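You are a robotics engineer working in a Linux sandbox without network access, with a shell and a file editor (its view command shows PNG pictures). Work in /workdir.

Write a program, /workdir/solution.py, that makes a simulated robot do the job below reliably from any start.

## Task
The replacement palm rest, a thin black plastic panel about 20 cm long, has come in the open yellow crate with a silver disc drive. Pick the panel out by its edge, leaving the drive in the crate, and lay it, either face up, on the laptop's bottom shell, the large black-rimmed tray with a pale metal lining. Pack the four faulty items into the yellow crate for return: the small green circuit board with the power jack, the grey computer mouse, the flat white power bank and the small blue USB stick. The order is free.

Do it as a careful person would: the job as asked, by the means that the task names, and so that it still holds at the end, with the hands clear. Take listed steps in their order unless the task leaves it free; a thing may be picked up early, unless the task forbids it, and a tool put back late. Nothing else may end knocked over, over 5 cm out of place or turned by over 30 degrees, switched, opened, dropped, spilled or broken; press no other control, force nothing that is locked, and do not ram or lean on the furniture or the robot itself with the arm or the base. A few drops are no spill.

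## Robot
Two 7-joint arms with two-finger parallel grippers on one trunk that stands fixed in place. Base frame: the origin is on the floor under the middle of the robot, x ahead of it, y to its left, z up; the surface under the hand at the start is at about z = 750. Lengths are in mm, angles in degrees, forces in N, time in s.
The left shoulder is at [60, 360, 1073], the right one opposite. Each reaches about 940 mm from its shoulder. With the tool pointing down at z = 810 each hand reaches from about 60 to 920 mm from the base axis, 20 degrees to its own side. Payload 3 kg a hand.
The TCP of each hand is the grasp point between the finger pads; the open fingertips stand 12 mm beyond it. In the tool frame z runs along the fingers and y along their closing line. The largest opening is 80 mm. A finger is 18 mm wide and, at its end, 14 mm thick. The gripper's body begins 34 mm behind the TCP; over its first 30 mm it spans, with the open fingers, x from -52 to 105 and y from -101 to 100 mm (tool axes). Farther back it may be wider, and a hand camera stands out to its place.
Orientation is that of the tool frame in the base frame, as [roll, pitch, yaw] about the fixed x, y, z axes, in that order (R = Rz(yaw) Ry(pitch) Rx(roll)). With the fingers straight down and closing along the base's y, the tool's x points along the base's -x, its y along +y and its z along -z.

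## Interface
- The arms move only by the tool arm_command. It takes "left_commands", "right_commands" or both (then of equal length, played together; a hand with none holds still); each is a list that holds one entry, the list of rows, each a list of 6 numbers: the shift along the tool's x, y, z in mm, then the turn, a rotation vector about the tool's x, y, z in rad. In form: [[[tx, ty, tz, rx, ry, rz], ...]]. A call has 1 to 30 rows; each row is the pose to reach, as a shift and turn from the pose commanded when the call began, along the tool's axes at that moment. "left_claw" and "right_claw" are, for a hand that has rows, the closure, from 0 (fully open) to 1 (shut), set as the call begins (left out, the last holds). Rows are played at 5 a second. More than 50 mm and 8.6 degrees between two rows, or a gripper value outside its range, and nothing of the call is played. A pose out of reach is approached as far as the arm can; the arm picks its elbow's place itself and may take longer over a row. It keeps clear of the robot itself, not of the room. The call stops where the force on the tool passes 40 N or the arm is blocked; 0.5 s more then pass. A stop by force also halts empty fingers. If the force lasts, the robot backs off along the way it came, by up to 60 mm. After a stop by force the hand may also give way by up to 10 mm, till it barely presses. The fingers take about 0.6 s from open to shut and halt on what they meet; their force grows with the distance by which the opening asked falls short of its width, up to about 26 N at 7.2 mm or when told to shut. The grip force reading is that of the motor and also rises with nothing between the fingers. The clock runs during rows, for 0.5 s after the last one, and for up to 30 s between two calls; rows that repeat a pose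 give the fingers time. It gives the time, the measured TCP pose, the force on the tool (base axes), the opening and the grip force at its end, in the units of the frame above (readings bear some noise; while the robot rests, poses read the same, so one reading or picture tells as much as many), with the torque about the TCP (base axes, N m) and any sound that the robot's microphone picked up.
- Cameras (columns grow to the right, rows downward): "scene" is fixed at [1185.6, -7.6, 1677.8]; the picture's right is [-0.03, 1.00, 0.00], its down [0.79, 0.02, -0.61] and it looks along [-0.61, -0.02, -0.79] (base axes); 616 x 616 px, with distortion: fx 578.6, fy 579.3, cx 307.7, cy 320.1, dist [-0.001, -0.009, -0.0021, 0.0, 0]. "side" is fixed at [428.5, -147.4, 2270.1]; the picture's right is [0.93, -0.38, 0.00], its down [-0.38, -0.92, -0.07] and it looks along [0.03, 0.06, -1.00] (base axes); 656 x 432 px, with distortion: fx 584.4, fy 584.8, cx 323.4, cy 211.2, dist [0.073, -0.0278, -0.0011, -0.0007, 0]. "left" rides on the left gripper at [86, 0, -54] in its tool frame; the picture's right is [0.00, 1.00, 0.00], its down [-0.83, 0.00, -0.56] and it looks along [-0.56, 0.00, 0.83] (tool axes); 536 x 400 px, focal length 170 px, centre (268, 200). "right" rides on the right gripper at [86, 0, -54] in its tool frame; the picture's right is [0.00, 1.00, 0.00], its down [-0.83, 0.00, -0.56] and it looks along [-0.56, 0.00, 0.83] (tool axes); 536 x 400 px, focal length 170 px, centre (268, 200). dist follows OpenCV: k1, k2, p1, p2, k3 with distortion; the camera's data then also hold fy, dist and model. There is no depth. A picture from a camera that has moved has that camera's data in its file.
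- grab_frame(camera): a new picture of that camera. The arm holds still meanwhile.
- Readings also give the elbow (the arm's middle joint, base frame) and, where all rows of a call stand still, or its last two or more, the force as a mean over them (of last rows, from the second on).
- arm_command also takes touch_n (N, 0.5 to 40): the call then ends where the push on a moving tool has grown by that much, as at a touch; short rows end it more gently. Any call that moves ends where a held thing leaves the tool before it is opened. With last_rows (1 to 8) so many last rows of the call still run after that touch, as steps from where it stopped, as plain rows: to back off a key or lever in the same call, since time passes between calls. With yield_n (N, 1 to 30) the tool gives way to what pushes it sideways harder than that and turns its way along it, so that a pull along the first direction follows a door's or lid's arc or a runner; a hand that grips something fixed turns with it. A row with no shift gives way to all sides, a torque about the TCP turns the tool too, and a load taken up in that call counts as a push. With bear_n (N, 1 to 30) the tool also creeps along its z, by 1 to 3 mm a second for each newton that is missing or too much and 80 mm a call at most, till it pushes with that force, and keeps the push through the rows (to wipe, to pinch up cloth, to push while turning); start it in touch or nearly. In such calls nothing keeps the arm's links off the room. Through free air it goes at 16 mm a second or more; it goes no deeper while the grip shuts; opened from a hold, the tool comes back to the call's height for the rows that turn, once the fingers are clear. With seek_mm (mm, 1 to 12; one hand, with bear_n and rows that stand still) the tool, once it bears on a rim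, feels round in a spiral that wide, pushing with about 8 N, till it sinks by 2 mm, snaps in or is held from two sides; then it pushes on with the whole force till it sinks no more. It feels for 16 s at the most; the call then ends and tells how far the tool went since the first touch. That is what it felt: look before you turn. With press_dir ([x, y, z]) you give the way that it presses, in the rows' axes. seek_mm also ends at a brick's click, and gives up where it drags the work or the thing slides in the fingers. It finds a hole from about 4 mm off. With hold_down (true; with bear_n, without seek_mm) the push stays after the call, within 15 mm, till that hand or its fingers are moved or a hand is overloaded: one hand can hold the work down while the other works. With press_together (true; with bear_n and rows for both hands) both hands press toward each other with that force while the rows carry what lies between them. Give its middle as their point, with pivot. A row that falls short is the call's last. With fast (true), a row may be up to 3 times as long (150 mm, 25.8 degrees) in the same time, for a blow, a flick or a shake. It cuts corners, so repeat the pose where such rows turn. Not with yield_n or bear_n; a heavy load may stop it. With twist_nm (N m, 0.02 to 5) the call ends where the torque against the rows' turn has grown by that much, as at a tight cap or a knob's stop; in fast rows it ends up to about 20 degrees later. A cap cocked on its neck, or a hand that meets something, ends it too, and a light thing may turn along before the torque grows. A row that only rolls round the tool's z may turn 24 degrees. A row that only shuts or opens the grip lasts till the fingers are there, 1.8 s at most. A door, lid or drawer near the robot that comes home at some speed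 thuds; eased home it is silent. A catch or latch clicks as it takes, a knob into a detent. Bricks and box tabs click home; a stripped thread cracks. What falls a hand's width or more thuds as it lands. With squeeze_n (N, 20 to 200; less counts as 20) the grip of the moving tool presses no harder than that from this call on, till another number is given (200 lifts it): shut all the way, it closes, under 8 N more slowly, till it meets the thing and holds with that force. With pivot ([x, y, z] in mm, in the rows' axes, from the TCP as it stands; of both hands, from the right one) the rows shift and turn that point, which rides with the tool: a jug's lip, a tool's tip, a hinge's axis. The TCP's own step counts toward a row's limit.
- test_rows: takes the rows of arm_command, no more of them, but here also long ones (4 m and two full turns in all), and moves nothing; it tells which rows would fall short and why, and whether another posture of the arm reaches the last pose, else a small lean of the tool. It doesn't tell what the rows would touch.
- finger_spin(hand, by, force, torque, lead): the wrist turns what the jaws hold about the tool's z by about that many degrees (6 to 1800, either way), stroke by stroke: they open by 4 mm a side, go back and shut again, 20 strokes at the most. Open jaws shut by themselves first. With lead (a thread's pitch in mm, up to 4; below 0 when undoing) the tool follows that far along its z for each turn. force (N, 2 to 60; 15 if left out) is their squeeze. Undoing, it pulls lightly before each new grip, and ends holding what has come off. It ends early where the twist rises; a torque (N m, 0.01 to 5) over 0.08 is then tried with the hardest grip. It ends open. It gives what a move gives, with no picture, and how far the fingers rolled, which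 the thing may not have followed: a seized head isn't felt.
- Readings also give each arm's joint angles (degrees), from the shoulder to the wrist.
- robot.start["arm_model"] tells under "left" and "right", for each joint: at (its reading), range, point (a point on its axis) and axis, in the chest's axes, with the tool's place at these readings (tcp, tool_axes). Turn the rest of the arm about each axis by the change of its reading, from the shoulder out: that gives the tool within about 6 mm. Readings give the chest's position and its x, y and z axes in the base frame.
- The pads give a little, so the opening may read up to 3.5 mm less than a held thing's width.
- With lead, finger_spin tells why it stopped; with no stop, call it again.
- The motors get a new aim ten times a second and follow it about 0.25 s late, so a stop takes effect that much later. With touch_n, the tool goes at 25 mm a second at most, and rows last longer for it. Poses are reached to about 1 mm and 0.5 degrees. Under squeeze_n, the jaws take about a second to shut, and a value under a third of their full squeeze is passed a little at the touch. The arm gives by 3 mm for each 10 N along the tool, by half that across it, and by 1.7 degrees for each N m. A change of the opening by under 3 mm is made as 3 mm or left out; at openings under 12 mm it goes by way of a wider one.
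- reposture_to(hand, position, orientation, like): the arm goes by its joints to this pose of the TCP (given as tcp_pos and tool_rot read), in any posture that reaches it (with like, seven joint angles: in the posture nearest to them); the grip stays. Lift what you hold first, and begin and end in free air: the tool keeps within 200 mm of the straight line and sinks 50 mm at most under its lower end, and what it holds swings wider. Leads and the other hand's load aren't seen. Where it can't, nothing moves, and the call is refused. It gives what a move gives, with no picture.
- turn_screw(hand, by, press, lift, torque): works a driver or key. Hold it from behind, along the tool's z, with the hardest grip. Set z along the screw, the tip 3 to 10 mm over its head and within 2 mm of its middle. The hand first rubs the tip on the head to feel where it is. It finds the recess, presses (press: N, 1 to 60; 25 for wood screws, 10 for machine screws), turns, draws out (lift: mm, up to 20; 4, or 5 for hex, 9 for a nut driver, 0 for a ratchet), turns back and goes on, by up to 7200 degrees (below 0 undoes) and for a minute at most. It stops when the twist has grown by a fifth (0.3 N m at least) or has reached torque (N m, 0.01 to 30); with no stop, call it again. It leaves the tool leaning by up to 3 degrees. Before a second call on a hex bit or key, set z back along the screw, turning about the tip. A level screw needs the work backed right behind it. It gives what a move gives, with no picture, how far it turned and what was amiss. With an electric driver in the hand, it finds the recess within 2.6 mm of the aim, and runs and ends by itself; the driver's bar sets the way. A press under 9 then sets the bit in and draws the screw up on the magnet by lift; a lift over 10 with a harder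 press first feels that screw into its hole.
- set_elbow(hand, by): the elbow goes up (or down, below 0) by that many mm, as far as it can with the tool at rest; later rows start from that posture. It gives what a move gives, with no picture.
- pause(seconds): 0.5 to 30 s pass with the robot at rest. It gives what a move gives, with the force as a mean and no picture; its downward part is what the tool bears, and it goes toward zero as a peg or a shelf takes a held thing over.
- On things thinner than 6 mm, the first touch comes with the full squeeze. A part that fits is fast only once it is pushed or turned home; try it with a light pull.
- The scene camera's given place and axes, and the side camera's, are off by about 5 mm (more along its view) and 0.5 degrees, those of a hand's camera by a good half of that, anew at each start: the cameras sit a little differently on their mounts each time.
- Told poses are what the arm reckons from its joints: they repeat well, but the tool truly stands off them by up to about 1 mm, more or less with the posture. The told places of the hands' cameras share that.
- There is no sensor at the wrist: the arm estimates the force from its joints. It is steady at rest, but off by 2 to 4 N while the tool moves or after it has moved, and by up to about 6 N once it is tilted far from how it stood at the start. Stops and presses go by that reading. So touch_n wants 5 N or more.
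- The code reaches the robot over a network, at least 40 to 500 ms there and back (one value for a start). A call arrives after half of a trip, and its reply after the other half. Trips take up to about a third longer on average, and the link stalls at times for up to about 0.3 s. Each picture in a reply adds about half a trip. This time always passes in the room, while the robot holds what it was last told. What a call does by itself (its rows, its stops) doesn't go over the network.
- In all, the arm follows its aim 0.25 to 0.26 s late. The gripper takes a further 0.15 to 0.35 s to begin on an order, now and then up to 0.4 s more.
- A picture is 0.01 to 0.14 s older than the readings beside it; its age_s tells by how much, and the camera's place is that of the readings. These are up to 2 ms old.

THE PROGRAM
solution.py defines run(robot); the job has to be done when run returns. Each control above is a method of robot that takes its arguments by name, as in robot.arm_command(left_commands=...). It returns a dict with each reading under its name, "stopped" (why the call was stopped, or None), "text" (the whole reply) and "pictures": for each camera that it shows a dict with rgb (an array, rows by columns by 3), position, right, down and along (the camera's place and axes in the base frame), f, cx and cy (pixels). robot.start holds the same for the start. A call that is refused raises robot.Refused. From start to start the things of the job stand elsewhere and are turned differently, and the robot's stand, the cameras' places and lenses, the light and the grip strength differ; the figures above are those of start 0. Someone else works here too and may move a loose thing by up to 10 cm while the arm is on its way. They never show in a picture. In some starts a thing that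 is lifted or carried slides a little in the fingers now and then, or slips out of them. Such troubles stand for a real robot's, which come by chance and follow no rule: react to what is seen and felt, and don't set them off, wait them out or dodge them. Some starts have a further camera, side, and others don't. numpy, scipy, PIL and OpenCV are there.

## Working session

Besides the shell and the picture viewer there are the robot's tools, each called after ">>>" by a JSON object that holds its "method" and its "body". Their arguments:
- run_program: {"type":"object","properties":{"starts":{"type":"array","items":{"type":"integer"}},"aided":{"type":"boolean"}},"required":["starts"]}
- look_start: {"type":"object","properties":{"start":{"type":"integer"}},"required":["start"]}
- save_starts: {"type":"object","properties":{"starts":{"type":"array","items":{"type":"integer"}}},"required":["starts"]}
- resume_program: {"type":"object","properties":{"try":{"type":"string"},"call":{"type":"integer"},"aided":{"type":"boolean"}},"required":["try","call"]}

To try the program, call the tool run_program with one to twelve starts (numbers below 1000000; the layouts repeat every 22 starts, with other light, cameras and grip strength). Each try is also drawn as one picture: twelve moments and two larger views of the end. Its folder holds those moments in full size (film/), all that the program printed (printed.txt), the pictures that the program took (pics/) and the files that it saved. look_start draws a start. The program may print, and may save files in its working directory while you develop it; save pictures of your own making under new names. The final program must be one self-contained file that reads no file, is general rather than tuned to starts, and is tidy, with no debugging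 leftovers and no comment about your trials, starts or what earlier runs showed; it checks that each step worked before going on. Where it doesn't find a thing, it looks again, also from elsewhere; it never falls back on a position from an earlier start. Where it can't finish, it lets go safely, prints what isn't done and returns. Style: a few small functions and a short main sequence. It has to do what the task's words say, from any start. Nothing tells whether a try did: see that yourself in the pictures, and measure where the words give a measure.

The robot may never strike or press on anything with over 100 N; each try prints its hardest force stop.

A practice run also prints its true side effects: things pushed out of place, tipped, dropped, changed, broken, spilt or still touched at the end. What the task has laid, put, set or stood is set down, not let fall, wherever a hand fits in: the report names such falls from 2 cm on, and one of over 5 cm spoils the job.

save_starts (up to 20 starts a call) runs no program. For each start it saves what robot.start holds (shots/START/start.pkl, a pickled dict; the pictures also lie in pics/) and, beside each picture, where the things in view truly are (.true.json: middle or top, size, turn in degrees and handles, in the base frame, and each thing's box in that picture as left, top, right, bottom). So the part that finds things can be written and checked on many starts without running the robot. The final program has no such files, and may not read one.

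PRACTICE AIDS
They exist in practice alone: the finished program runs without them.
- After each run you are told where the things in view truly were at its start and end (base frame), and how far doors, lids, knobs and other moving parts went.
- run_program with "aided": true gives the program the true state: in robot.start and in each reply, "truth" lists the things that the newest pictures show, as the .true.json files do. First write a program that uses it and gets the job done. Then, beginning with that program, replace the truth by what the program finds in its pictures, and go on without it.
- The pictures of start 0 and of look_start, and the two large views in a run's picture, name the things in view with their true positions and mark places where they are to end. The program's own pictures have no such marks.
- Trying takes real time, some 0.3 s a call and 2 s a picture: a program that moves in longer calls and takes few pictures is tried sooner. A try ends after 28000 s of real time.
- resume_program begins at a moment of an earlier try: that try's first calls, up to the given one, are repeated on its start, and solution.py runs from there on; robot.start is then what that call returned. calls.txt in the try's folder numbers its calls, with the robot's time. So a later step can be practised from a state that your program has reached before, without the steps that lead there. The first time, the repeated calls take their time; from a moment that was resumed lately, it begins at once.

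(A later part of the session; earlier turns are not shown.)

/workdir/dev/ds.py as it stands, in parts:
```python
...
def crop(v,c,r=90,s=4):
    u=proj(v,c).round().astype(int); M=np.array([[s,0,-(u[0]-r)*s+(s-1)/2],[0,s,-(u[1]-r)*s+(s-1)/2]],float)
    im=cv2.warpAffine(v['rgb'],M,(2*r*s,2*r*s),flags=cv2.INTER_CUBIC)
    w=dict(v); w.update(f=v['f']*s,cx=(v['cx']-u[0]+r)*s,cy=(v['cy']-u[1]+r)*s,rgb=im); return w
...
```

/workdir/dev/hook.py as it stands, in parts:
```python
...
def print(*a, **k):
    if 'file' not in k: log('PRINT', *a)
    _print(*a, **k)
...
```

>>> {"method": "run_program", "body": {"starts": [222,223,224,225,226,227,228,229,230,231,232,233], "aided": false}}

```text
start 222: the program ran to its end; ended at 349 s after 159 calls; force stops 0; side effects: none; picture: runs/045_start222/film.png
truly, at the start (base frame, mm): palm rest middle [360.0, -50.0, 881.0], turned -180.0 degrees; laptop bottom shell middle [731.0, -17.0, 775.0], turned 90.0 degrees; power bank middle [434.0, 476.0, 757.0], turned 99.0 degrees; parts bin middle [394.0, -112.0, 812.0], turned 118.0 degrees; power jack board middle [326.0, 148.0, 757.0], turned -44.0 degrees; computer mouse middle [465.0, -319.0, 769.0], turned 131.0 degrees; usb stick middle [514.0, 115.0, 754.0], turned -148.0 degrees; soldering iron cord middle [732.0, -277.0, 777.0]; soldering iron plug middle [615.0, -470.0, 807.0], turned 90.0 degrees; disc drive tray middle [352.0, -69.0, 889.0], slid to 0.0 (shut 0.0, open 95.0); disc drive middle [356.0, -58.0, 890.0], turned -173.0 degrees; display hinge rail middle [791.0, -215.0, 754.0], turned 177.0 degrees; copper braid coil middle [843.0, -233.0, 752.0], turned 90.0 degrees; laptop display middle [746.0, -31.0, 758.0], turned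 90.0 degrees; card reader board middle [862.0, -273.0, 751.0], turned 90.0 degrees; small plastic cup middle [600.0, 480.0, 772.0], turned 90.0 degrees
truly, at the end (base frame, mm): palm rest middle [745.0, -5.0, 782.0], turned 81.0 degrees; laptop bottom shell middle [732.0, -17.0, 775.0], turned 90.0 degrees; power bank middle [396.0, -118.0, 782.0], turned -152.0 degrees; parts bin middle [397.0, -117.0, 812.0], turned 118.0 degrees; power jack board middle [434.0, -60.0, 783.0], turned -63.0 degrees; computer mouse middle [401.0, -125.0, 808.0], turned -149.0 degrees; usb stick middle [434.0, -57.0, 771.0], turned 115.0 degrees
truly, parts that move: disc drive tray slides from 0 (shut) to 95 (open) mm: 0 at the start, 0 to 0 on the way, 0 at the end; tweezers leg turns from 0 (shut) to 6 (open) degrees: -0 at the start, -0 to -0 on the way, -0 at the end; bit case lid turns from 0 (shut) to 180 (open) degrees: 180 at the start, 180 to 180 on the way, 180 at the end; bench socket switch turns from -14 (shut) to 14 (open) degrees: -14 at the start, -14 to -14 on the way, -14 at the end; fan rotor turns from 0 (shut) to 360 (open) degrees: 0 at the start, 0 to 0 on the way, -0 at the end; multimeter dial turns from 0 (shut) to 120 (open) degrees: 0 at the start, 0 to 0 on the way, 0 at the end
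Setback: the left arm was stopped: stopped in row 13 (left hand): the held thing left the tool; the commanded pose is now the measured one

start 223: the program ran to its end; ended at 418 s after 188 calls; force stops 0; side effects: none; picture: runs/045_start223/film.png
truly, at the start (base frame, mm): palm rest middle [460.0, 50.0, 881.0], turned -180.0 degrees; laptop bottom shell middle [831.0, 83.0, 775.0], turned 90.0 degrees; power bank middle [485.0, 436.0, 758.0], turned 167.0 degrees; parts bin middle [518.0, -41.0, 812.0], turned -4.0 degrees; power jack board middle [637.0, 182.0, 757.0], turned -179.0 degrees; computer mouse middle [478.0, -305.0, 769.0], turned 118.0 degrees; usb stick middle [602.0, 253.0, 754.0], turned -142.0 degrees; disc drive eject button middle [477.0, -23.0, 890.0], slid to -0.0 (shut 0.0, open 2.0); disc drive tray middle [452.0, 31.0, 889.0], slid to 0.0 (shut 0.0, open 95.0); disc drive middle [456.0, 42.0, 890.0], turned -173.0 degrees; soldering iron plug middle [715.0, -370.0, 807.0], turned 90.0 degrees; soldering iron cord middle [832.0, -177.0, 777.0]; bench socket switch middle [715.0, -448.0, 789.0], turned to -14.0 degrees (shut -14.0, open 14.0)
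truly, at the end (base frame, mm): palm rest middle [828.0, 68.0, 786.0], turned -86.0 degrees; laptop bottom shell middle [831.0, 83.0, 775.0], turned 90.0 degrees; power bank middle [522.0, -77.0, 790.0], turned 87.0 degrees; parts bin middle [524.0, -42.0, 812.0], turned -3.0 degrees; power jack board middle [489.0, -94.0, 774.0], turned 176.0 degrees; computer mouse middle [519.0, -53.0, 815.0], turned 89.0 degrees; usb stick middle [485.0, -129.0, 758.0], turned 178.0 degrees
truly, parts that move: disc drive eject button slides from 0 (shut) to 2 (open) mm: -0 at the start, -0 to -0 on the way, -0 at the end; disc drive tray slides from 0 (shut) to 95 (open) mm: 0 at the start, 0 to 0 on the way, 0 at the end; bench socket switch turns from -14 (shut) to 14 (open) degrees: -14 at the start, -14 to -14 on the way, -14 at the end; tweezers leg turns from 0 (shut) to 6 (open) degrees: -0 at the start, -0 to -0 on the way, -0 at the end; bit case lid turns from 0 (shut) to 180 (open) degrees: 180 at the start, 180 to 180 on the way, 180 at the end; fan rotor turns from 0 (shut) to 360 (open) degrees: 0 at the start, 0 to 0 on the way, 0 at the end
Setback: the left arm was stopped: stopped in row 11 (left hand): the held thing left the tool; the commanded pose is now the measured one
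Setback: the power bank has moved
Setback: the left arm was stopped: stopped in row 4 (left hand): the held thing left the tool; the commanded pose is now the measured one

start 224: the program ran to its end; ended at 410 s after 159 calls; force stops 0; side effects: none; picture: runs/045_start224/film.png
truly, at the start (base frame, mm): palm rest middle [360.0, -50.0, 881.0], turned 180.0 degrees; laptop bottom shell middle [731.0, -17.0, 775.0], turned 90.0 degrees; power bank middle [305.0, 483.0, 757.0], turned 167.0 degrees; parts bin middle [440.0, -77.0, 812.0], turned -163.0 degrees; power jack board middle [407.0, 142.0, 757.0], turned 132.0 degrees; computer mouse middle [375.0, -288.0, 769.0], turned -5.0 degrees; usb stick middle [352.0, 243.0, 754.0], turned -1.0 degrees; steel parts dish middle [630.0, 300.0, 759.0], turned 86.0 degrees; small plastic cup middle [600.0, 480.0, 772.0], turned 90.0 degrees; tweezers leg middle [552.0, 253.0, 754.0], turned to -0.0 degrees (shut 0.0, open 6.0); tweezers middle [558.0, 256.0, 754.0], turned 90.0 degrees; foam swab middle [618.0, 534.0, 753.0], turned 1.0 degrees; modem card middle [778.0, 265.0, 754.0], turned 78.0 degrees; disc drive middle [356.0, -58.0, 890.0], turned -173.0 degrees; soldering iron cord middle [732.0, -277.0, 777.0]; laptop speaker middle [783.0, 224.0, 756.0], turned 105.0 degrees
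truly, at the end (base frame, mm): palm rest middle [734.0, -26.0, 787.0], turned -179.0 degrees; laptop bottom shell middle [731.0, -17.0, 775.0], turned 90.0 degrees; power bank middle [435.0, -78.0, 782.0], turned 108.0 degrees; parts bin middle [434.0, -78.0, 812.0], turned -162.0 degrees; power jack board middle [385.0, -37.0, 774.0], turned 17.0 degrees; computer mouse middle [430.0, -80.0, 809.0], turned 98.0 degrees; usb stick middle [447.0, -5.0, 771.0], turned 18.0 degrees
truly, parts that move: tweezers leg turns from 0 (shut) to 6 (open) degrees: -0 at the start, -0 to -0 on the way, -0 at the end; multimeter dial turns from 0 (shut) to 120 (open) degrees: 0 at the start, 0 to 0 on the way, 0 at the end; bit case lid turns from 0 (shut) to 180 (open) degrees: 180 at the start, 180 to 180 on the way, 180 at the end; disc drive tray slides from 0 (shut) to 95 (open) mm: 0 at the start, 0 to 0 on the way, 0 at the end; bench socket switch turns from -14 (shut) to 14 (open) degrees: -14 at the start, -14 to -14 on the way, -14 at the end; fan rotor turns from 0 (shut) to 360 (open) degrees: 0 at the start, 0 to 0 on the way, 0 at the end

start 225: the program ran to its end; ended at 329 s after 145 calls; force stops 0; side effects: none; picture: runs/045_start225/film.png
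truly, at the start (base frame, mm): palm rest middle [360.0, -50.0, 881.0], turned -180.0 degrees; laptop bottom shell middle [731.0, -17.0, 775.0], turned 90.0 degrees; power bank middle [375.0, 356.0, 758.0], turned 112.0 degrees; parts bin middle [406.0, -104.0, 812.0], turned 35.0 degrees; power jack board middle [295.0, 130.0, 757.0], turned 120.0 degrees; computer mouse middle [489.0, -402.0, 769.0], turned 143.0 degrees; usb stick middle [380.0, 269.0, 754.0], turned 168.0 degrees; soldering iron cord middle [732.0, -277.0, 777.0]; soldering iron plug middle [615.0, -470.0, 807.0], turned 90.0 degrees; disc drive tray middle [352.0, -69.0, 889.0], slid to 0.0 (shut 0.0, open 95.0); disc drive middle [356.0, -58.0, 890.0], turned -173.0 degrees; display hinge rail middle [790.0, -215.0, 754.0], turned 177.0 degrees; tweezers leg middle [552.0, 253.0, 754.0], turned to -0.0 degrees (shut 0.0, open 6.0); tweezers middle [558.0, 256.0, 754.0], turned 90.0 degrees; steel parts dish middle [630.0, 300.0, 759.0], turned 86.0 degrees; copper braid coil middle [843.0, -233.0, 752.0], turned 90.0 degrees
truly, at the end (base frame, mm): palm rest middle [728.0, -31.0, 786.0], turned -84.0 degrees; laptop bottom shell middle [731.0, -17.0, 775.0], turned 90.0 degrees; power bank middle [398.0, -108.0, 783.0], turned -56.0 degrees; parts bin middle [399.0, -109.0, 812.0], turned 34.0 degrees; power jack board middle [398.0, -167.0, 779.0], turned 22.0 degrees; computer mouse middle [397.0, -111.0, 810.0], turned 122.0 degrees; usb stick middle [411.0, -184.0, 771.0], turned -147.0 degrees
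truly, parts that move: disc drive tray slides from 0 (shut) to 95 (open) mm: 0 at the start, 0 to 0 on the way, 0 at the end; tweezers leg turns from 0 (shut) to 6 (open) degrees: -0 at the start, -0 to -0 on the way, -0 at the end; bit case lid turns from 0 (shut) to 180 (open) degrees: 180 at the start, 180 to 180 on the way, 180 at the end; bench socket switch turns from -14 (shut) to 14 (open) degrees: -14 at the start, -14 to -14 on the way, -14 at the end; fan rotor turns from 0 (shut) to 360 (open) degrees: 0 at the start, 0 to 0 on the way, 0 at the end

start 226: the program ran to its end; ended at 575 s after 245 calls; force stops 0; side effects: none; picture: runs/045_start226/film.png
truly, at the start (base frame, mm): palm rest middle [410.0, 0.0, 881.0], turned -180.0 degrees; laptop bottom shell middle [781.0, 33.0, 775.0], turned 90.0 degrees; power bank middle [541.0, 528.0, 758.0], turned -171.0 degrees; parts bin middle [454.0, 16.0, 812.0], turned -99.0 degrees; power jack board middle [387.0, 185.0, 757.0], turned 10.0 degrees; computer mouse middle [405.0, -365.0, 769.0], turned 15.0 degrees; usb stick middle [529.0, 174.0, 754.0], turned 112.0 degrees; disc drive eject button middle [427.0, -73.0, 890.0], slid to -0.0 (shut 0.0, open 2.0); disc drive tray middle [402.0, -19.0, 889.0], slid to 0.0 (shut 0.0, open 95.0); disc drive middle [406.0, -8.0, 890.0], turned -173.0 degrees; soldering iron plug middle [665.0, -420.0, 807.0], turned 90.0 degrees; soldering iron cord middle [782.0, -227.0, 777.0]
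truly, at the end (base frame, mm): palm rest middle [781.0, 52.0, 788.0], turned -180.0 degrees; laptop bottom shell middle [781.0, 33.0, 775.0], turned 90.0 degrees; power bank middle [461.0, 20.0, 790.0], turned 169.0 degrees; parts bin middle [456.0, 21.0, 812.0], turned -101.0 degrees; power jack board middle [406.0, -2.0, 774.0], turned -13.0 degrees; computer mouse middle [462.0, 21.0, 817.0], turned -13.0 degrees; usb stick middle [404.0, 65.0, 771.0], turned 79.0 degrees
truly, parts that move: disc drive eject button slides from 0 (shut) to 2 (open) mm: -0 at the start, -0 to -0 on the way, -0 at the end; disc drive tray slides from 0 (shut) to 95 (open) mm: 0 at the start, 0 to 0 on the way, 0 at the end; tweezers leg turns from 0 (shut) to 6 (open) degrees: -0 at the start, -0 to -0 on the way, -0 at the end; bench socket switch turns from -14 (shut) to 14 (open) degrees: -14 at the start, -14 to -14 on the way, -14 at the end; fan rotor turns from 0 (shut) to 360 (open) degrees: 0 at the start, 0 to 0 on the way, 0 at the end; hinge leaf turns from 0 (shut) to 175 (open) degrees: -0 at the start, -0 to -0 on the way, -0 at the end; bit case lid turns from 0 (shut) to 180 (open) degrees: 180 at the start, 180 to 180 on the way, 180 at the end; multimeter dial turns from 0 (shut) to 120 (open) degrees: 0 at the start, 0 to 0 on the way, 0 at the end
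Setback: the circuit board has moved
Setback: the mouse has moved
Setback: the mouse has moved
Setback: the mouse has moved
Setback: the left arm was stopped: stopped in row 11 (left hand): the held thing left the tool; the commanded pose is now the measured one

start 227: the program ran to its end; ended at 366 s after 172 calls; force stops 0; side effects: none; picture: runs/045_start227/film.png
truly, at the start (base frame, mm): palm rest middle [310.0, -50.0, 881.0], turned -180.0 degrees; laptop bottom shell middle [681.0, -17.0, 775.0], turned 90.0 degrees; power bank middle [296.0, 521.0, 757.0], turned -162.0 degrees; parts bin middle [298.0, -131.0, 812.0], turned -2.0 degrees; power jack board middle [411.0, 189.0, 757.0], turned -165.0 degrees; computer mouse middle [337.0, -522.0, 769.0], turned -149.0 degrees; usb stick middle [366.0, 271.0, 754.0], turned 40.0 degrees; disc drive middle [306.0, -58.0, 890.0], turned -173.0 degrees; disc drive tray middle [302.0, -69.0, 889.0], slid to 0.0 (shut 0.0, open 95.0); tweezers leg middle [502.0, 253.0, 754.0], turned to -0.0 degrees (shut 0.0, open 6.0); tweezers middle [508.0, 256.0, 754.0], turned 90.0 degrees; soldering iron cord middle [682.0, -277.0, 777.0]; steel parts dish middle [580.0, 300.0, 759.0], turned 86.0 degrees
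truly, at the end (base frame, mm): palm rest middle [673.0, -54.0, 788.0], turned -79.0 degrees; laptop bottom shell middle [681.0, -18.0, 775.0], turned 90.0 degrees; power bank middle [289.0, -151.0, 789.0], turned 86.0 degrees; parts bin middle [291.0, -131.0, 812.0], turned -4.0 degrees; power jack board middle [283.0, -159.0, 774.0], turned -131.0 degrees; computer mouse middle [283.0, -126.0, 814.0], turned -100.0 degrees; usb stick middle [268.0, -202.0, 771.0], turned 10.0 degrees
truly, parts that move: disc drive tray slides from 0 (shut) to 95 (open) mm: 0 at the start, 0 to 0 on the way, 0 at the end; tweezers leg turns from 0 (shut) to 6 (open) degrees: -0 at the start, -0 to -0 on the way, -0 at the end; bit case lid turns from 0 (shut) to 180 (open) degrees: 180 at the start, 180 to 180 on the way, 180 at the end; bench socket switch turns from -14 (shut) to 14 (open) degrees: -14 at the start, -14 to -14 on the way, -14 at the end; fan rotor turns from 0 (shut) to 360 (open) degrees: 0 at the start, 0 to 0 on the way, 0 at the end; multimeter dial turns from 0 (shut) to 120 (open) degrees: 0 at the start, 0 to 0 on the way, 0 at the end; board holder jaw slides from 0 (shut) to 60 (open) mm: -0 at the start, -0 to -0 on the way, -0 at the end
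Setback: the left arm was stopped: stopped in row 5 (left hand): the held thing left the tool; the commanded pose is now the measured one
Setback: the right arm was stopped: stopped in row 4 (right hand): the held thing left the tool; the commanded pose is now the measured one
Setback: the right arm was stopped: stopped in row 4 (right hand): the held thing left the tool; the commanded pose is now the measured one

start 228: the program ran to its end; ended at 362 s after 146 calls; force stops 0; side effects: none; picture: runs/045_start228/film.png
truly, at the start (base frame, mm): palm rest middle [360.0, -50.0, 881.0], turned -180.0 degrees; laptop bottom shell middle [731.0, -17.0, 775.0], turned 90.0 degrees; power bank middle [468.0, 434.0, 758.0], turned -91.0 degrees; parts bin middle [400.0, -120.0, 812.0], turned 43.0 degrees; power jack board middle [387.0, 208.0, 757.0], turned 31.0 degrees; computer mouse middle [457.0, -330.0, 769.0], turned -86.0 degrees; usb stick middle [320.0, 95.0, 754.0], turned -139.0 degrees; disc drive middle [356.0, -58.0, 890.0], turned -173.0 degrees; disc drive tray middle [352.0, -69.0, 889.0], slid to 0.0 (shut 0.0, open 95.0); soldering iron cord middle [732.0, -277.0, 777.0]; laptop display middle [746.0, -31.0, 758.0], turned 90.0 degrees; steel parts dish middle [630.0, 300.0, 759.0], turned 86.0 degrees; tweezers leg middle [552.0, 253.0, 754.0], turned to -0.0 degrees (shut 0.0, open 6.0); tweezers middle [558.0, 256.0, 754.0], turned 90.0 degrees; soldering iron plug middle [615.0, -470.0, 807.0], turned 90.0 degrees; display hinge rail middle [791.0, -215.0, 754.0], turned 177.0 degrees
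truly, at the end (base frame, mm): palm rest middle [733.0, -33.0, 786.0], turned -180.0 degrees; laptop bottom shell middle [731.0, -17.0, 775.0], turned 90.0 degrees; power bank middle [394.0, -125.0, 783.0], turned 133.0 degrees; parts bin middle [394.0, -125.0, 812.0], turned 43.0 degrees; power jack board middle [409.0, -189.0, 783.0], turned 43.0 degrees; computer mouse middle [394.0, -124.0, 810.0], turned -41.0 degrees; usb stick middle [414.0, -194.0, 771.0], turned -138.0 degrees
truly, parts that move: disc drive tray slides from 0 (shut) to 95 (open) mm: 0 at the start, 0 to 0 on the way, 0 at the end; tweezers leg turns from 0 (shut) to 6 (open) degrees: -0 at the start, -0 to -0 on the way, -0 at the end; bit case lid turns from 0 (shut) to 180 (open) degrees: 180 at the start, 180 to 180 on the way, 180 at the end; bench socket switch turns from -14 (shut) to 14 (open) degrees: -14 at the start, -14 to -14 on the way, -14 at the end; fan rotor turns from 0 (shut) to 360 (open) degrees: 0 at the start, 0 to 0 on the way, 0 at the end; multimeter dial turns from 0 (shut) to 120 (open) degrees: 0 at the start, 0 to 0 on the way, 0 at the end

start 229: the program ran to its end; ended at 353 s after 147 calls; force stops 0; side effects: none; picture: runs/045_start229/film.png
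truly, at the start (base frame, mm): palm rest middle [460.0, -50.0, 881.0], turned -180.0 degrees; laptop bottom shell middle [831.0, -17.0, 775.0], turned 90.0 degrees; power bank middle [441.0, 454.0, 757.0], turned -85.0 degrees; parts bin middle [445.0, -106.0, 812.0], turned -177.0 degrees; power jack board middle [398.0, 216.0, 757.0], turned -152.0 degrees; computer mouse middle [436.0, -336.0, 769.0], turned 24.0 degrees; usb stick middle [486.0, 163.0, 754.0], turned 20.0 degrees; disc drive tray middle [452.0, -69.0, 889.0], slid to 0.0 (shut 0.0, open 95.0); disc drive middle [456.0, -58.0, 890.0], turned -173.0 degrees
truly, at the end (base frame, mm): palm rest middle [830.0, -12.0, 788.0], turned 178.0 degrees; laptop bottom shell middle [831.0, -17.0, 775.0], turned 90.0 degrees; power bank middle [438.0, -82.0, 790.0], turned -86.0 degrees; parts bin middle [439.0, -105.0, 812.0], turned -176.0 degrees; power jack board middle [409.0, -72.0, 774.0], turned 157.0 degrees; computer mouse middle [438.0, -103.0, 815.0], turned 96.0 degrees; usb stick middle [427.0, -35.0, 771.0], turned -9.0 degrees
truly, parts that move: disc drive tray slides from 0 (shut) to 95 (open) mm: 0 at the start, 0 to 0 on the way, 0 at the end; tweezers leg turns from 0 (shut) to 6 (open) degrees: -0 at the start, -0 to -0 on the way, -0 at the end; bit case lid turns from 0 (shut) to 180 (open) degrees: 180 at the start, 180 to 180 on the way, 180 at the end; disc drive eject button slides from 0 (shut) to 2 (open) mm: -0 at the start, -0 to -0 on the way, -0 at the end; fan rotor turns from 0 (shut) to 360 (open) degrees: 0 at the start, 0 to 0 on the way, 0 at the end; multimeter dial turns from 0 (shut) to 120 (open) degrees: 0 at the start, 0 to 0 on the way, 0 at the end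; bench socket switch turns from -14 (shut) to 14 (open) degrees: -14 at the start, -14 to -14 on the way, -14 at the end

start 230: the program ran to its end; ended at 322 s after 149 calls; force stops 0; side effects: none; picture: runs/045_start230/film.png
truly, at the start (base frame, mm): palm rest middle [468.0, -41.0, 839.0], turned -164.0 degrees; laptop bottom shell middle [831.0, -17.0, 775.0], turned 90.0 degrees; power bank middle [478.0, 343.0, 758.0], turned 97.0 degrees; parts bin middle [548.0, 52.0, 812.0], turned -178.0 degrees; power jack board middle [403.0, 183.0, 757.0], turned 170.0 degrees; computer mouse middle [469.0, -404.0, 769.0], turned -47.0 degrees; usb stick middle [503.0, 220.0, 754.0], turned 63.0 degrees; tweezers leg middle [652.0, 253.0, 754.0], turned to -0.0 degrees (shut 0.0, open 6.0); tweezers middle [658.0, 256.0, 754.0], turned 90.0 degrees; steel parts dish middle [730.0, 300.0, 759.0], turned 86.0 degrees; soldering iron plug middle [715.0, -470.0, 807.0], turned 90.0 degrees; small plastic cup middle [700.0, 480.0, 772.0], turned 90.0 degrees; soldering iron cord middle [832.0, -277.0, 777.0]
truly, at the end (base frame, mm): palm rest middle [830.0, 2.0, 785.0], turned 90.0 degrees; laptop bottom shell middle [831.0, -17.0, 775.0], turned 90.0 degrees; power bank middle [554.0, 52.0, 772.0], turned 94.0 degrees; parts bin middle [554.0, 53.0, 812.0], turned -176.0 degrees; power jack board middle [512.0, 107.0, 768.0], turned -174.0 degrees; computer mouse middle [558.0, 52.0, 799.0], turned -85.0 degrees; usb stick middle [528.0, 127.0, 758.0], turned 29.0 degrees
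truly, parts that move: tweezers leg turns from 0 (shut) to 6 (open) degrees: -0 at the start, -0 to -0 on the way, -0 at the end; bit case lid turns from 0 (shut) to 180 (open) degrees: 180 at the start, 180 to 180 on the way, 180 at the end; disc drive tray slides from 0 (shut) to 95 (open) mm: 0 at the start, 0 to 0 on the way, 0 at the end; fan rotor turns from 0 (shut) to 360 (open) degrees: 0 at the start, 0 to 0 on the way, 0 at the end; hinge leaf turns from 0 (shut) to 175 (open) degrees: -0 at the start, -0 to -0 on the way, -0 at the end; multimeter dial turns from 0 (shut) to 120 (open) degrees: 0 at the start, 0 to 0 on the way, 0 at the end; bench socket switch turns from -14 (shut) to 14 (open) degrees: -14 at the start, -14 to -14 on the way, -14 at the end
The drive is not seen lying in the crate; it is left where it is.

start 231: the program ran to its end; ended at 345 s after 154 calls; force stops 0; side effects: none; picture: runs/045_start231/film.png
truly, at the start (base frame, mm): palm rest middle [311.0, -37.0, 841.0], turned -179.0 degrees; laptop bottom shell middle [681.0, 33.0, 775.0], turned 90.0 degrees; power bank middle [395.0, 302.0, 758.0], turned -87.0 degrees; parts bin middle [326.0, -76.0, 812.0], turned -89.0 degrees; power jack board middle [256.0, 160.0, 757.0], turned 19.0 degrees; computer mouse middle [285.0, -367.0, 769.0], turned -69.0 degrees; usb stick middle [340.0, 164.0, 754.0], turned -71.0 degrees; soldering iron cord middle [682.0, -227.0, 777.0]; display hinge rail middle [741.0, -165.0, 754.0], turned 177.0 degrees; copper braid coil middle [793.0, -183.0, 752.0], turned 90.0 degrees; soldering iron plug middle [565.0, -420.0, 807.0], turned 90.0 degrees; card reader board middle [812.0, -223.0, 751.0],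 turned 90.0 degrees; soldering iron middle [811.0, -226.0, 764.0], turned -85.0 degrees; keyboard brush middle [863.0, -267.0, 761.0], turned 99.0 degrees; white aerial wire middle [808.0, -40.0, 762.0]; hinge leaf middle [871.0, -188.0, 753.0], turned to -0.0 degrees (shut 0.0, open 175.0)
truly, at the end (base frame, mm): palm rest middle [682.0, 53.0, 788.0], turned 3.0 degrees; laptop bottom shell middle [681.0, 33.0, 775.0], turned 90.0 degrees; power bank middle [326.0, -74.0, 784.0], turned -179.0 degrees; parts bin middle [326.0, -74.0, 812.0], turned -89.0 degrees; power jack board middle [274.0, -112.0, 778.0], turned 85.0 degrees; computer mouse middle [331.0, -74.0, 811.0], turned -2.0 degrees; usb stick middle [266.0, -54.0, 771.0], turned -90.0 degrees
truly, parts that move: hinge leaf turns from 0 (shut) to 175 (open) degrees: -0 at the start, -0 to -0 on the way, -0 at the end; tweezers leg turns from 0 (shut) to 6 (open) degrees: -0 at the start, -0 to -0 on the way, -0 at the end; bit case lid turns from 0 (shut) to 180 (open) degrees: 180 at the start, 180 to 180 on the way, 180 at the end; fan rotor turns from 0 (shut) to 360 (open) degrees: 0 at the start, 0 to 0 on the way, 0 at the end; disc drive tray slides from 0 (shut) to 95 (open) mm: 0 at the start, 0 to 0 on the way, 0 at the end; bench socket switch turns from -14 (shut) to 14 (open) degrees: -14 at the start, -14 to -14 on the way, -14 at the end

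start 232: the program ran to its end; ended at 363 s after 150 calls; force stops 0; side effects: none; picture: runs/045_start232/film.png
truly, at the start (base frame, mm): palm rest middle [414.0, -26.0, 847.0], turned -175.0 degrees; laptop bottom shell middle [781.0, 33.0, 775.0], turned 90.0 degrees; power bank middle [428.0, 360.0, 758.0], turned -136.0 degrees; parts bin middle [425.0, -75.0, 812.0], turned 95.0 degrees; power jack board middle [550.0, 156.0, 757.0], turned 173.0 degrees; computer mouse middle [489.0, -406.0, 769.0], turned -154.0 degrees; usb stick middle [501.0, 229.0, 754.0], turned 141.0 degrees; disc drive middle [414.0, -53.0, 816.0], turned -175.0 degrees; disc drive tray middle [410.0, -58.0, 806.0], slid to 0.0 (shut 0.0, open 95.0); tweezers leg middle [602.0, 303.0, 754.0], turned to -0.0 degrees (shut 0.0, open 6.0); tweezers middle [608.0, 306.0, 754.0], turned 90.0 degrees; steel parts dish middle [680.0, 350.0, 759.0], turned 86.0 degrees; soldering iron cord middle [782.0, -227.0, 777.0]; soldering iron plug middle [665.0, -420.0, 807.0], turned 90.0 degrees
truly, at the end (base frame, mm): palm rest middle [780.0, 43.0, 784.0], turned 176.0 degrees; laptop bottom shell middle [781.0, 33.0, 775.0], turned 90.0 degrees; power bank middle [458.0, -68.0, 786.0], turned -175.0 degrees; parts bin middle [424.0, -71.0, 812.0], turned 95.0 degrees; power jack board middle [502.0, -39.0, 762.0], turned 107.0 degrees; computer mouse middle [438.0, -70.0, 811.0], turned 8.0 degrees; usb stick middle [471.0, -70.0, 771.0], turned 94.0 degrees
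truly, parts that move: disc drive tray slides from 0 (shut) to 95 (open) mm: 0 at the start, 0 to 0 on the way, 0 at the end; tweezers leg turns from 0 (shut) to 6 (open) degrees: -0 at the start, -0 to -0 on the way, -0 at the end; bit case lid turns from 0 (shut) to 180 (open) degrees: 180 at the start, 180 to 180 on the way, 180 at the end; bench socket switch turns from -14 (shut) to 14 (open) degrees: -14 at the start, -14 to -14 on the way, -14 at the end; fan rotor turns from 0 (shut) to 360 (open) degrees: 0 at the start, 0 to 0 on the way, 0 at the end; hinge leaf turns from 0 (shut) to 175 (open) degrees: -0 at the start, -0 to -0 on the way, -0 at the end; multimeter dial turns from 0 (shut) to 120 (open) degrees: 0 at the start, 0 to 0 on the way, 0 at the end; board holder jaw slides from 0 (shut) to 60 (open) mm: -0 at the start, -0 to -0 on the way, -0 at the end

start 233: the program ran to its end; ended at 354 s after 157 calls; force stops 0; side effects: none; picture: runs/045_start233/film.png
truly, at the start (base frame, mm): palm rest middle [360.0, -50.0, 881.0], turned -180.0 degrees; laptop bottom shell middle [731.0, -17.0, 775.0], turned 90.0 degrees; power bank middle [442.0, 369.0, 758.0], turned 77.0 degrees; parts bin middle [380.0, -6.0, 812.0], turned 118.0 degrees; power jack board middle [305.0, 261.0, 757.0], turned -90.0 degrees; computer mouse middle [413.0, -518.0, 769.0], turned -95.0 degrees; usb stick middle [484.0, 212.0, 754.0], turned 171.0 degrees; disc drive tray middle [352.0, -69.0, 889.0], slid to 0.0 (shut 0.0, open 95.0); disc drive middle [356.0, -58.0, 890.0], turned -173.0 degrees; tweezers leg middle [552.0, 253.0, 754.0], turned to -0.0 degrees (shut 0.0, open 6.0); tweezers middle [558.0, 256.0, 754.0],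 turned 90.0 degrees; steel parts dish middle [630.0, 300.0, 759.0], turned 86.0 degrees; small plastic cup middle [600.0, 480.0, 772.0], turned 90.0 degrees; soldering iron cord middle [732.0, -277.0, 777.0]
truly, at the end (base frame, mm): palm rest middle [732.0, 1.0, 785.0], turned -178.0 degrees; laptop bottom shell middle [731.0, -17.0, 775.0], turned 90.0 degrees; power bank middle [378.0, 2.0, 790.0], turned 29.0 degrees; parts bin middle [378.0, 2.0, 812.0], turned 119.0 degrees; power jack board middle [451.0, 7.0, 767.0], turned -61.0 degrees; computer mouse middle [381.0, -4.0, 816.0], turned 28.0 degrees; usb stick middle [420.0, 68.0, 763.0], turned 107.0 degrees
truly, parts that move: disc drive tray slides from 0 (shut) to 95 (open) mm: 0 at the start, 0 to 0 on the way, 0 at the end; tweezers leg turns from 0 (shut) to 6 (open) degrees: -0 at the start, -0 to -0 on the way, -0 at the end; bit case lid turns from 0 (shut) to 180 (open) degrees: 180 at the start, 180 to 180 on the way, 180 at the end; bench socket switch turns from -14 (shut) to 14 (open) degrees: -14 at the start, -14 to -14 on the way, -14 at the end; fan rotor turns from 0 (shut) to 360 (open) degrees: 0 at the start, 0 to 0 on the way, 0 at the end; hinge leaf turns from 0 (shut) to 175 (open) degrees: -0 at the start, -0 to -0 on the way, -0 at the end; multimeter dial turns from 0 (shut) to 120 (open) degrees: 0 at the start, 0 to 0 on the way, 0 at the end; board holder jaw slides from 0 (shut) to 60 (open) mm: -0 at the start, -0 to -0 on the way, -0 at the end
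Setback: the right arm was stopped: stopped in row 5 (right hand): the held thing left the tool; the commanded pose is now the measured one
```

```bash
cd /workdir; ls runs/045_start222 runs/045_start222/film; ls runs/045_start222/pics | tail -8; python3 -c "
from PIL import Image
print(Image.open('runs/045_start222/film.png').size)"; for s in 222 223 224 225 226 227 228 229 230 231 232 233; do echo "== $s"; cat runs/045_start$s/printed.txt; done
```

```text
runs/045_start222:
calls.txt
film
film.png
pics
printed.txt
solution.py

runs/045_start222/film:
00_0s.png
01_19s.png
02_42s.png
03_59s.png
04_90s.png
05_114s.png
06_148s.png
07_178s.png
08_214s.png
09_254s.png
10_304s.png
11_349s.png
173_right.json
173_right.png
176_right.json
176_right.png
181_right.json
181_right.png
190_right.json
190_right.png
(1280, 1000)
== 222
Setback: the left arm was stopped: stopped in row 13 (left hand): the held thing left the tool; the commanded pose is now the measured one
== 223
Setback: the left arm was stopped: stopped in row 11 (left hand): the held thing left the tool; the commanded pose is now the measured one
Setback: the power bank has moved
Setback: the left arm was stopped: stopped in row 4 (left hand): the held thing left the tool; the commanded pose is now the measured one
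== 224
== 225
== 226
Setback: the circuit board has moved
Setback: the mouse has moved
Setback: the mouse has moved
Setback: the mouse has moved
Setback: the left arm was stopped: stopped in row 11 (left hand): the held thing left the tool; the commanded pose is now the measured one
== 227
Setback: the left arm was stopped: stopped in row 5 (left hand): the held thing left the tool; the commanded pose is now the measured one
Setback: the right arm was stopped: stopped in row 4 (right hand): the held thing left the tool; the commanded pose is now the measured one
Setback: the right arm was stopped: stopped in row 4 (right hand): the held thing left the tool; the commanded pose is now the measured one
== 228
== 229
== 230
The drive is not seen lying in the crate; it is left where it is.
== 231
== 232
== 233
Setback: the right arm was stopped: stopped in row 5 (right hand): the held thing left the tool; the commanded pose is now the measured one
```

View /workdir/runs/045_start227/film.png

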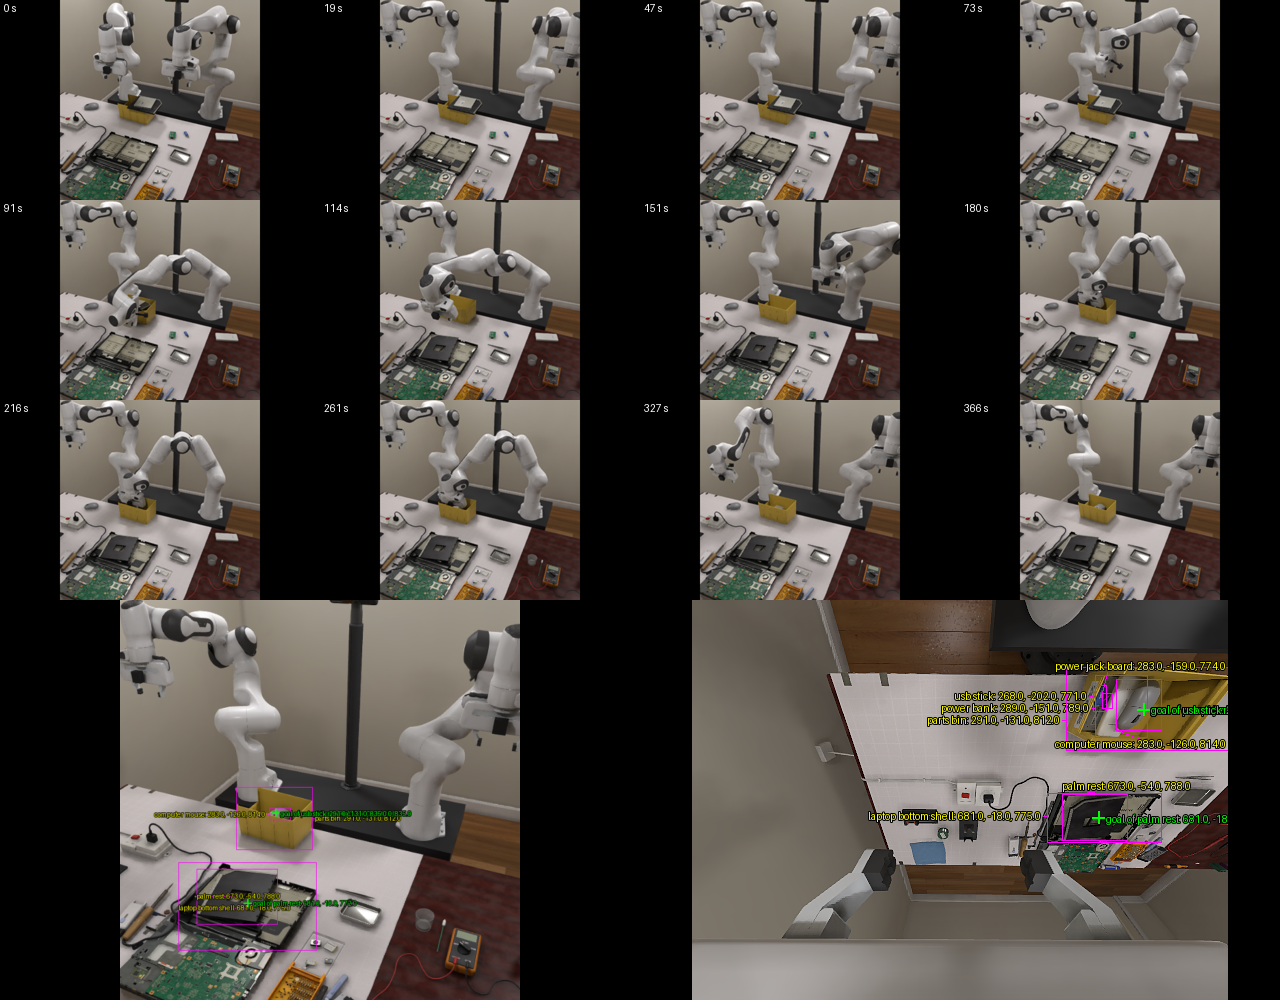

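```bash
cd /workdir; mkdir -p v; cat > dev/ends.py <<'EOF'
import sys
from PIL import Image, ImageDraw
batch, out, starts = sys.argv[1], sys.argv[2], sys.argv[3:]
W, H = 640, 250
cols = 2
sheet = Image.new('RGB', (W * cols, H * ((len(starts) + cols - 1) // cols)))
import glob
for i, s in enumerate(starts):
    last = sorted(glob.glob(f'runs/{batch}_start{s}/film/11_*.png'))[-1]
    a = Image.open(last).convert('RGB')
    w, h = a.size
    a = a.crop((int(w * .1), int(h * .35), int(w * .75), int(h * .95))).resize((270, 250))
    p = sorted(glob.glob(f'runs/{batch}_start{s}/pics/*_left.png') + glob.glob(f'runs/{batch}_start{s}/pics/*_right.png'))[-1]
    b = Image.open(p).convert('RGB').crop((130, 40, 406, 230)).resize((363, 250))
    x, y = (i % cols) * W, (i // cols) * H
    sheet.paste(a, (x, y)); sheet.paste(b, (x + 272, y))
    ImageDraw.Draw(sheet).text((x + 3, y + 3), s, fill=(255, 255, 0))
sheet.save(out)
EOF
python3 dev/ends.py 045 v/ends_a.png 222 223 224 225 226 227; python3 dev/ends.py 045 v/ends_b.png 228 229 230 231 232 233; ls runs/045_start222/pics | tail -30
```

```text
110_left.json
110_left.png
114_left.json
114_left.png
125_left.json
125_left.png
127_left.json
127_left.png
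131_left.json
131_left.png
137_left.json
137_left.png
145_left.json
145_left.png
147_left.json
147_left.png
152_left.json
152_left.png
157_left.json
157_left.png
168_left.json
168_left.png
173_right.json
173_right.png
176_right.json
176_right.png
181_right.json
181_right.png
190_right.json
190_right.png
```

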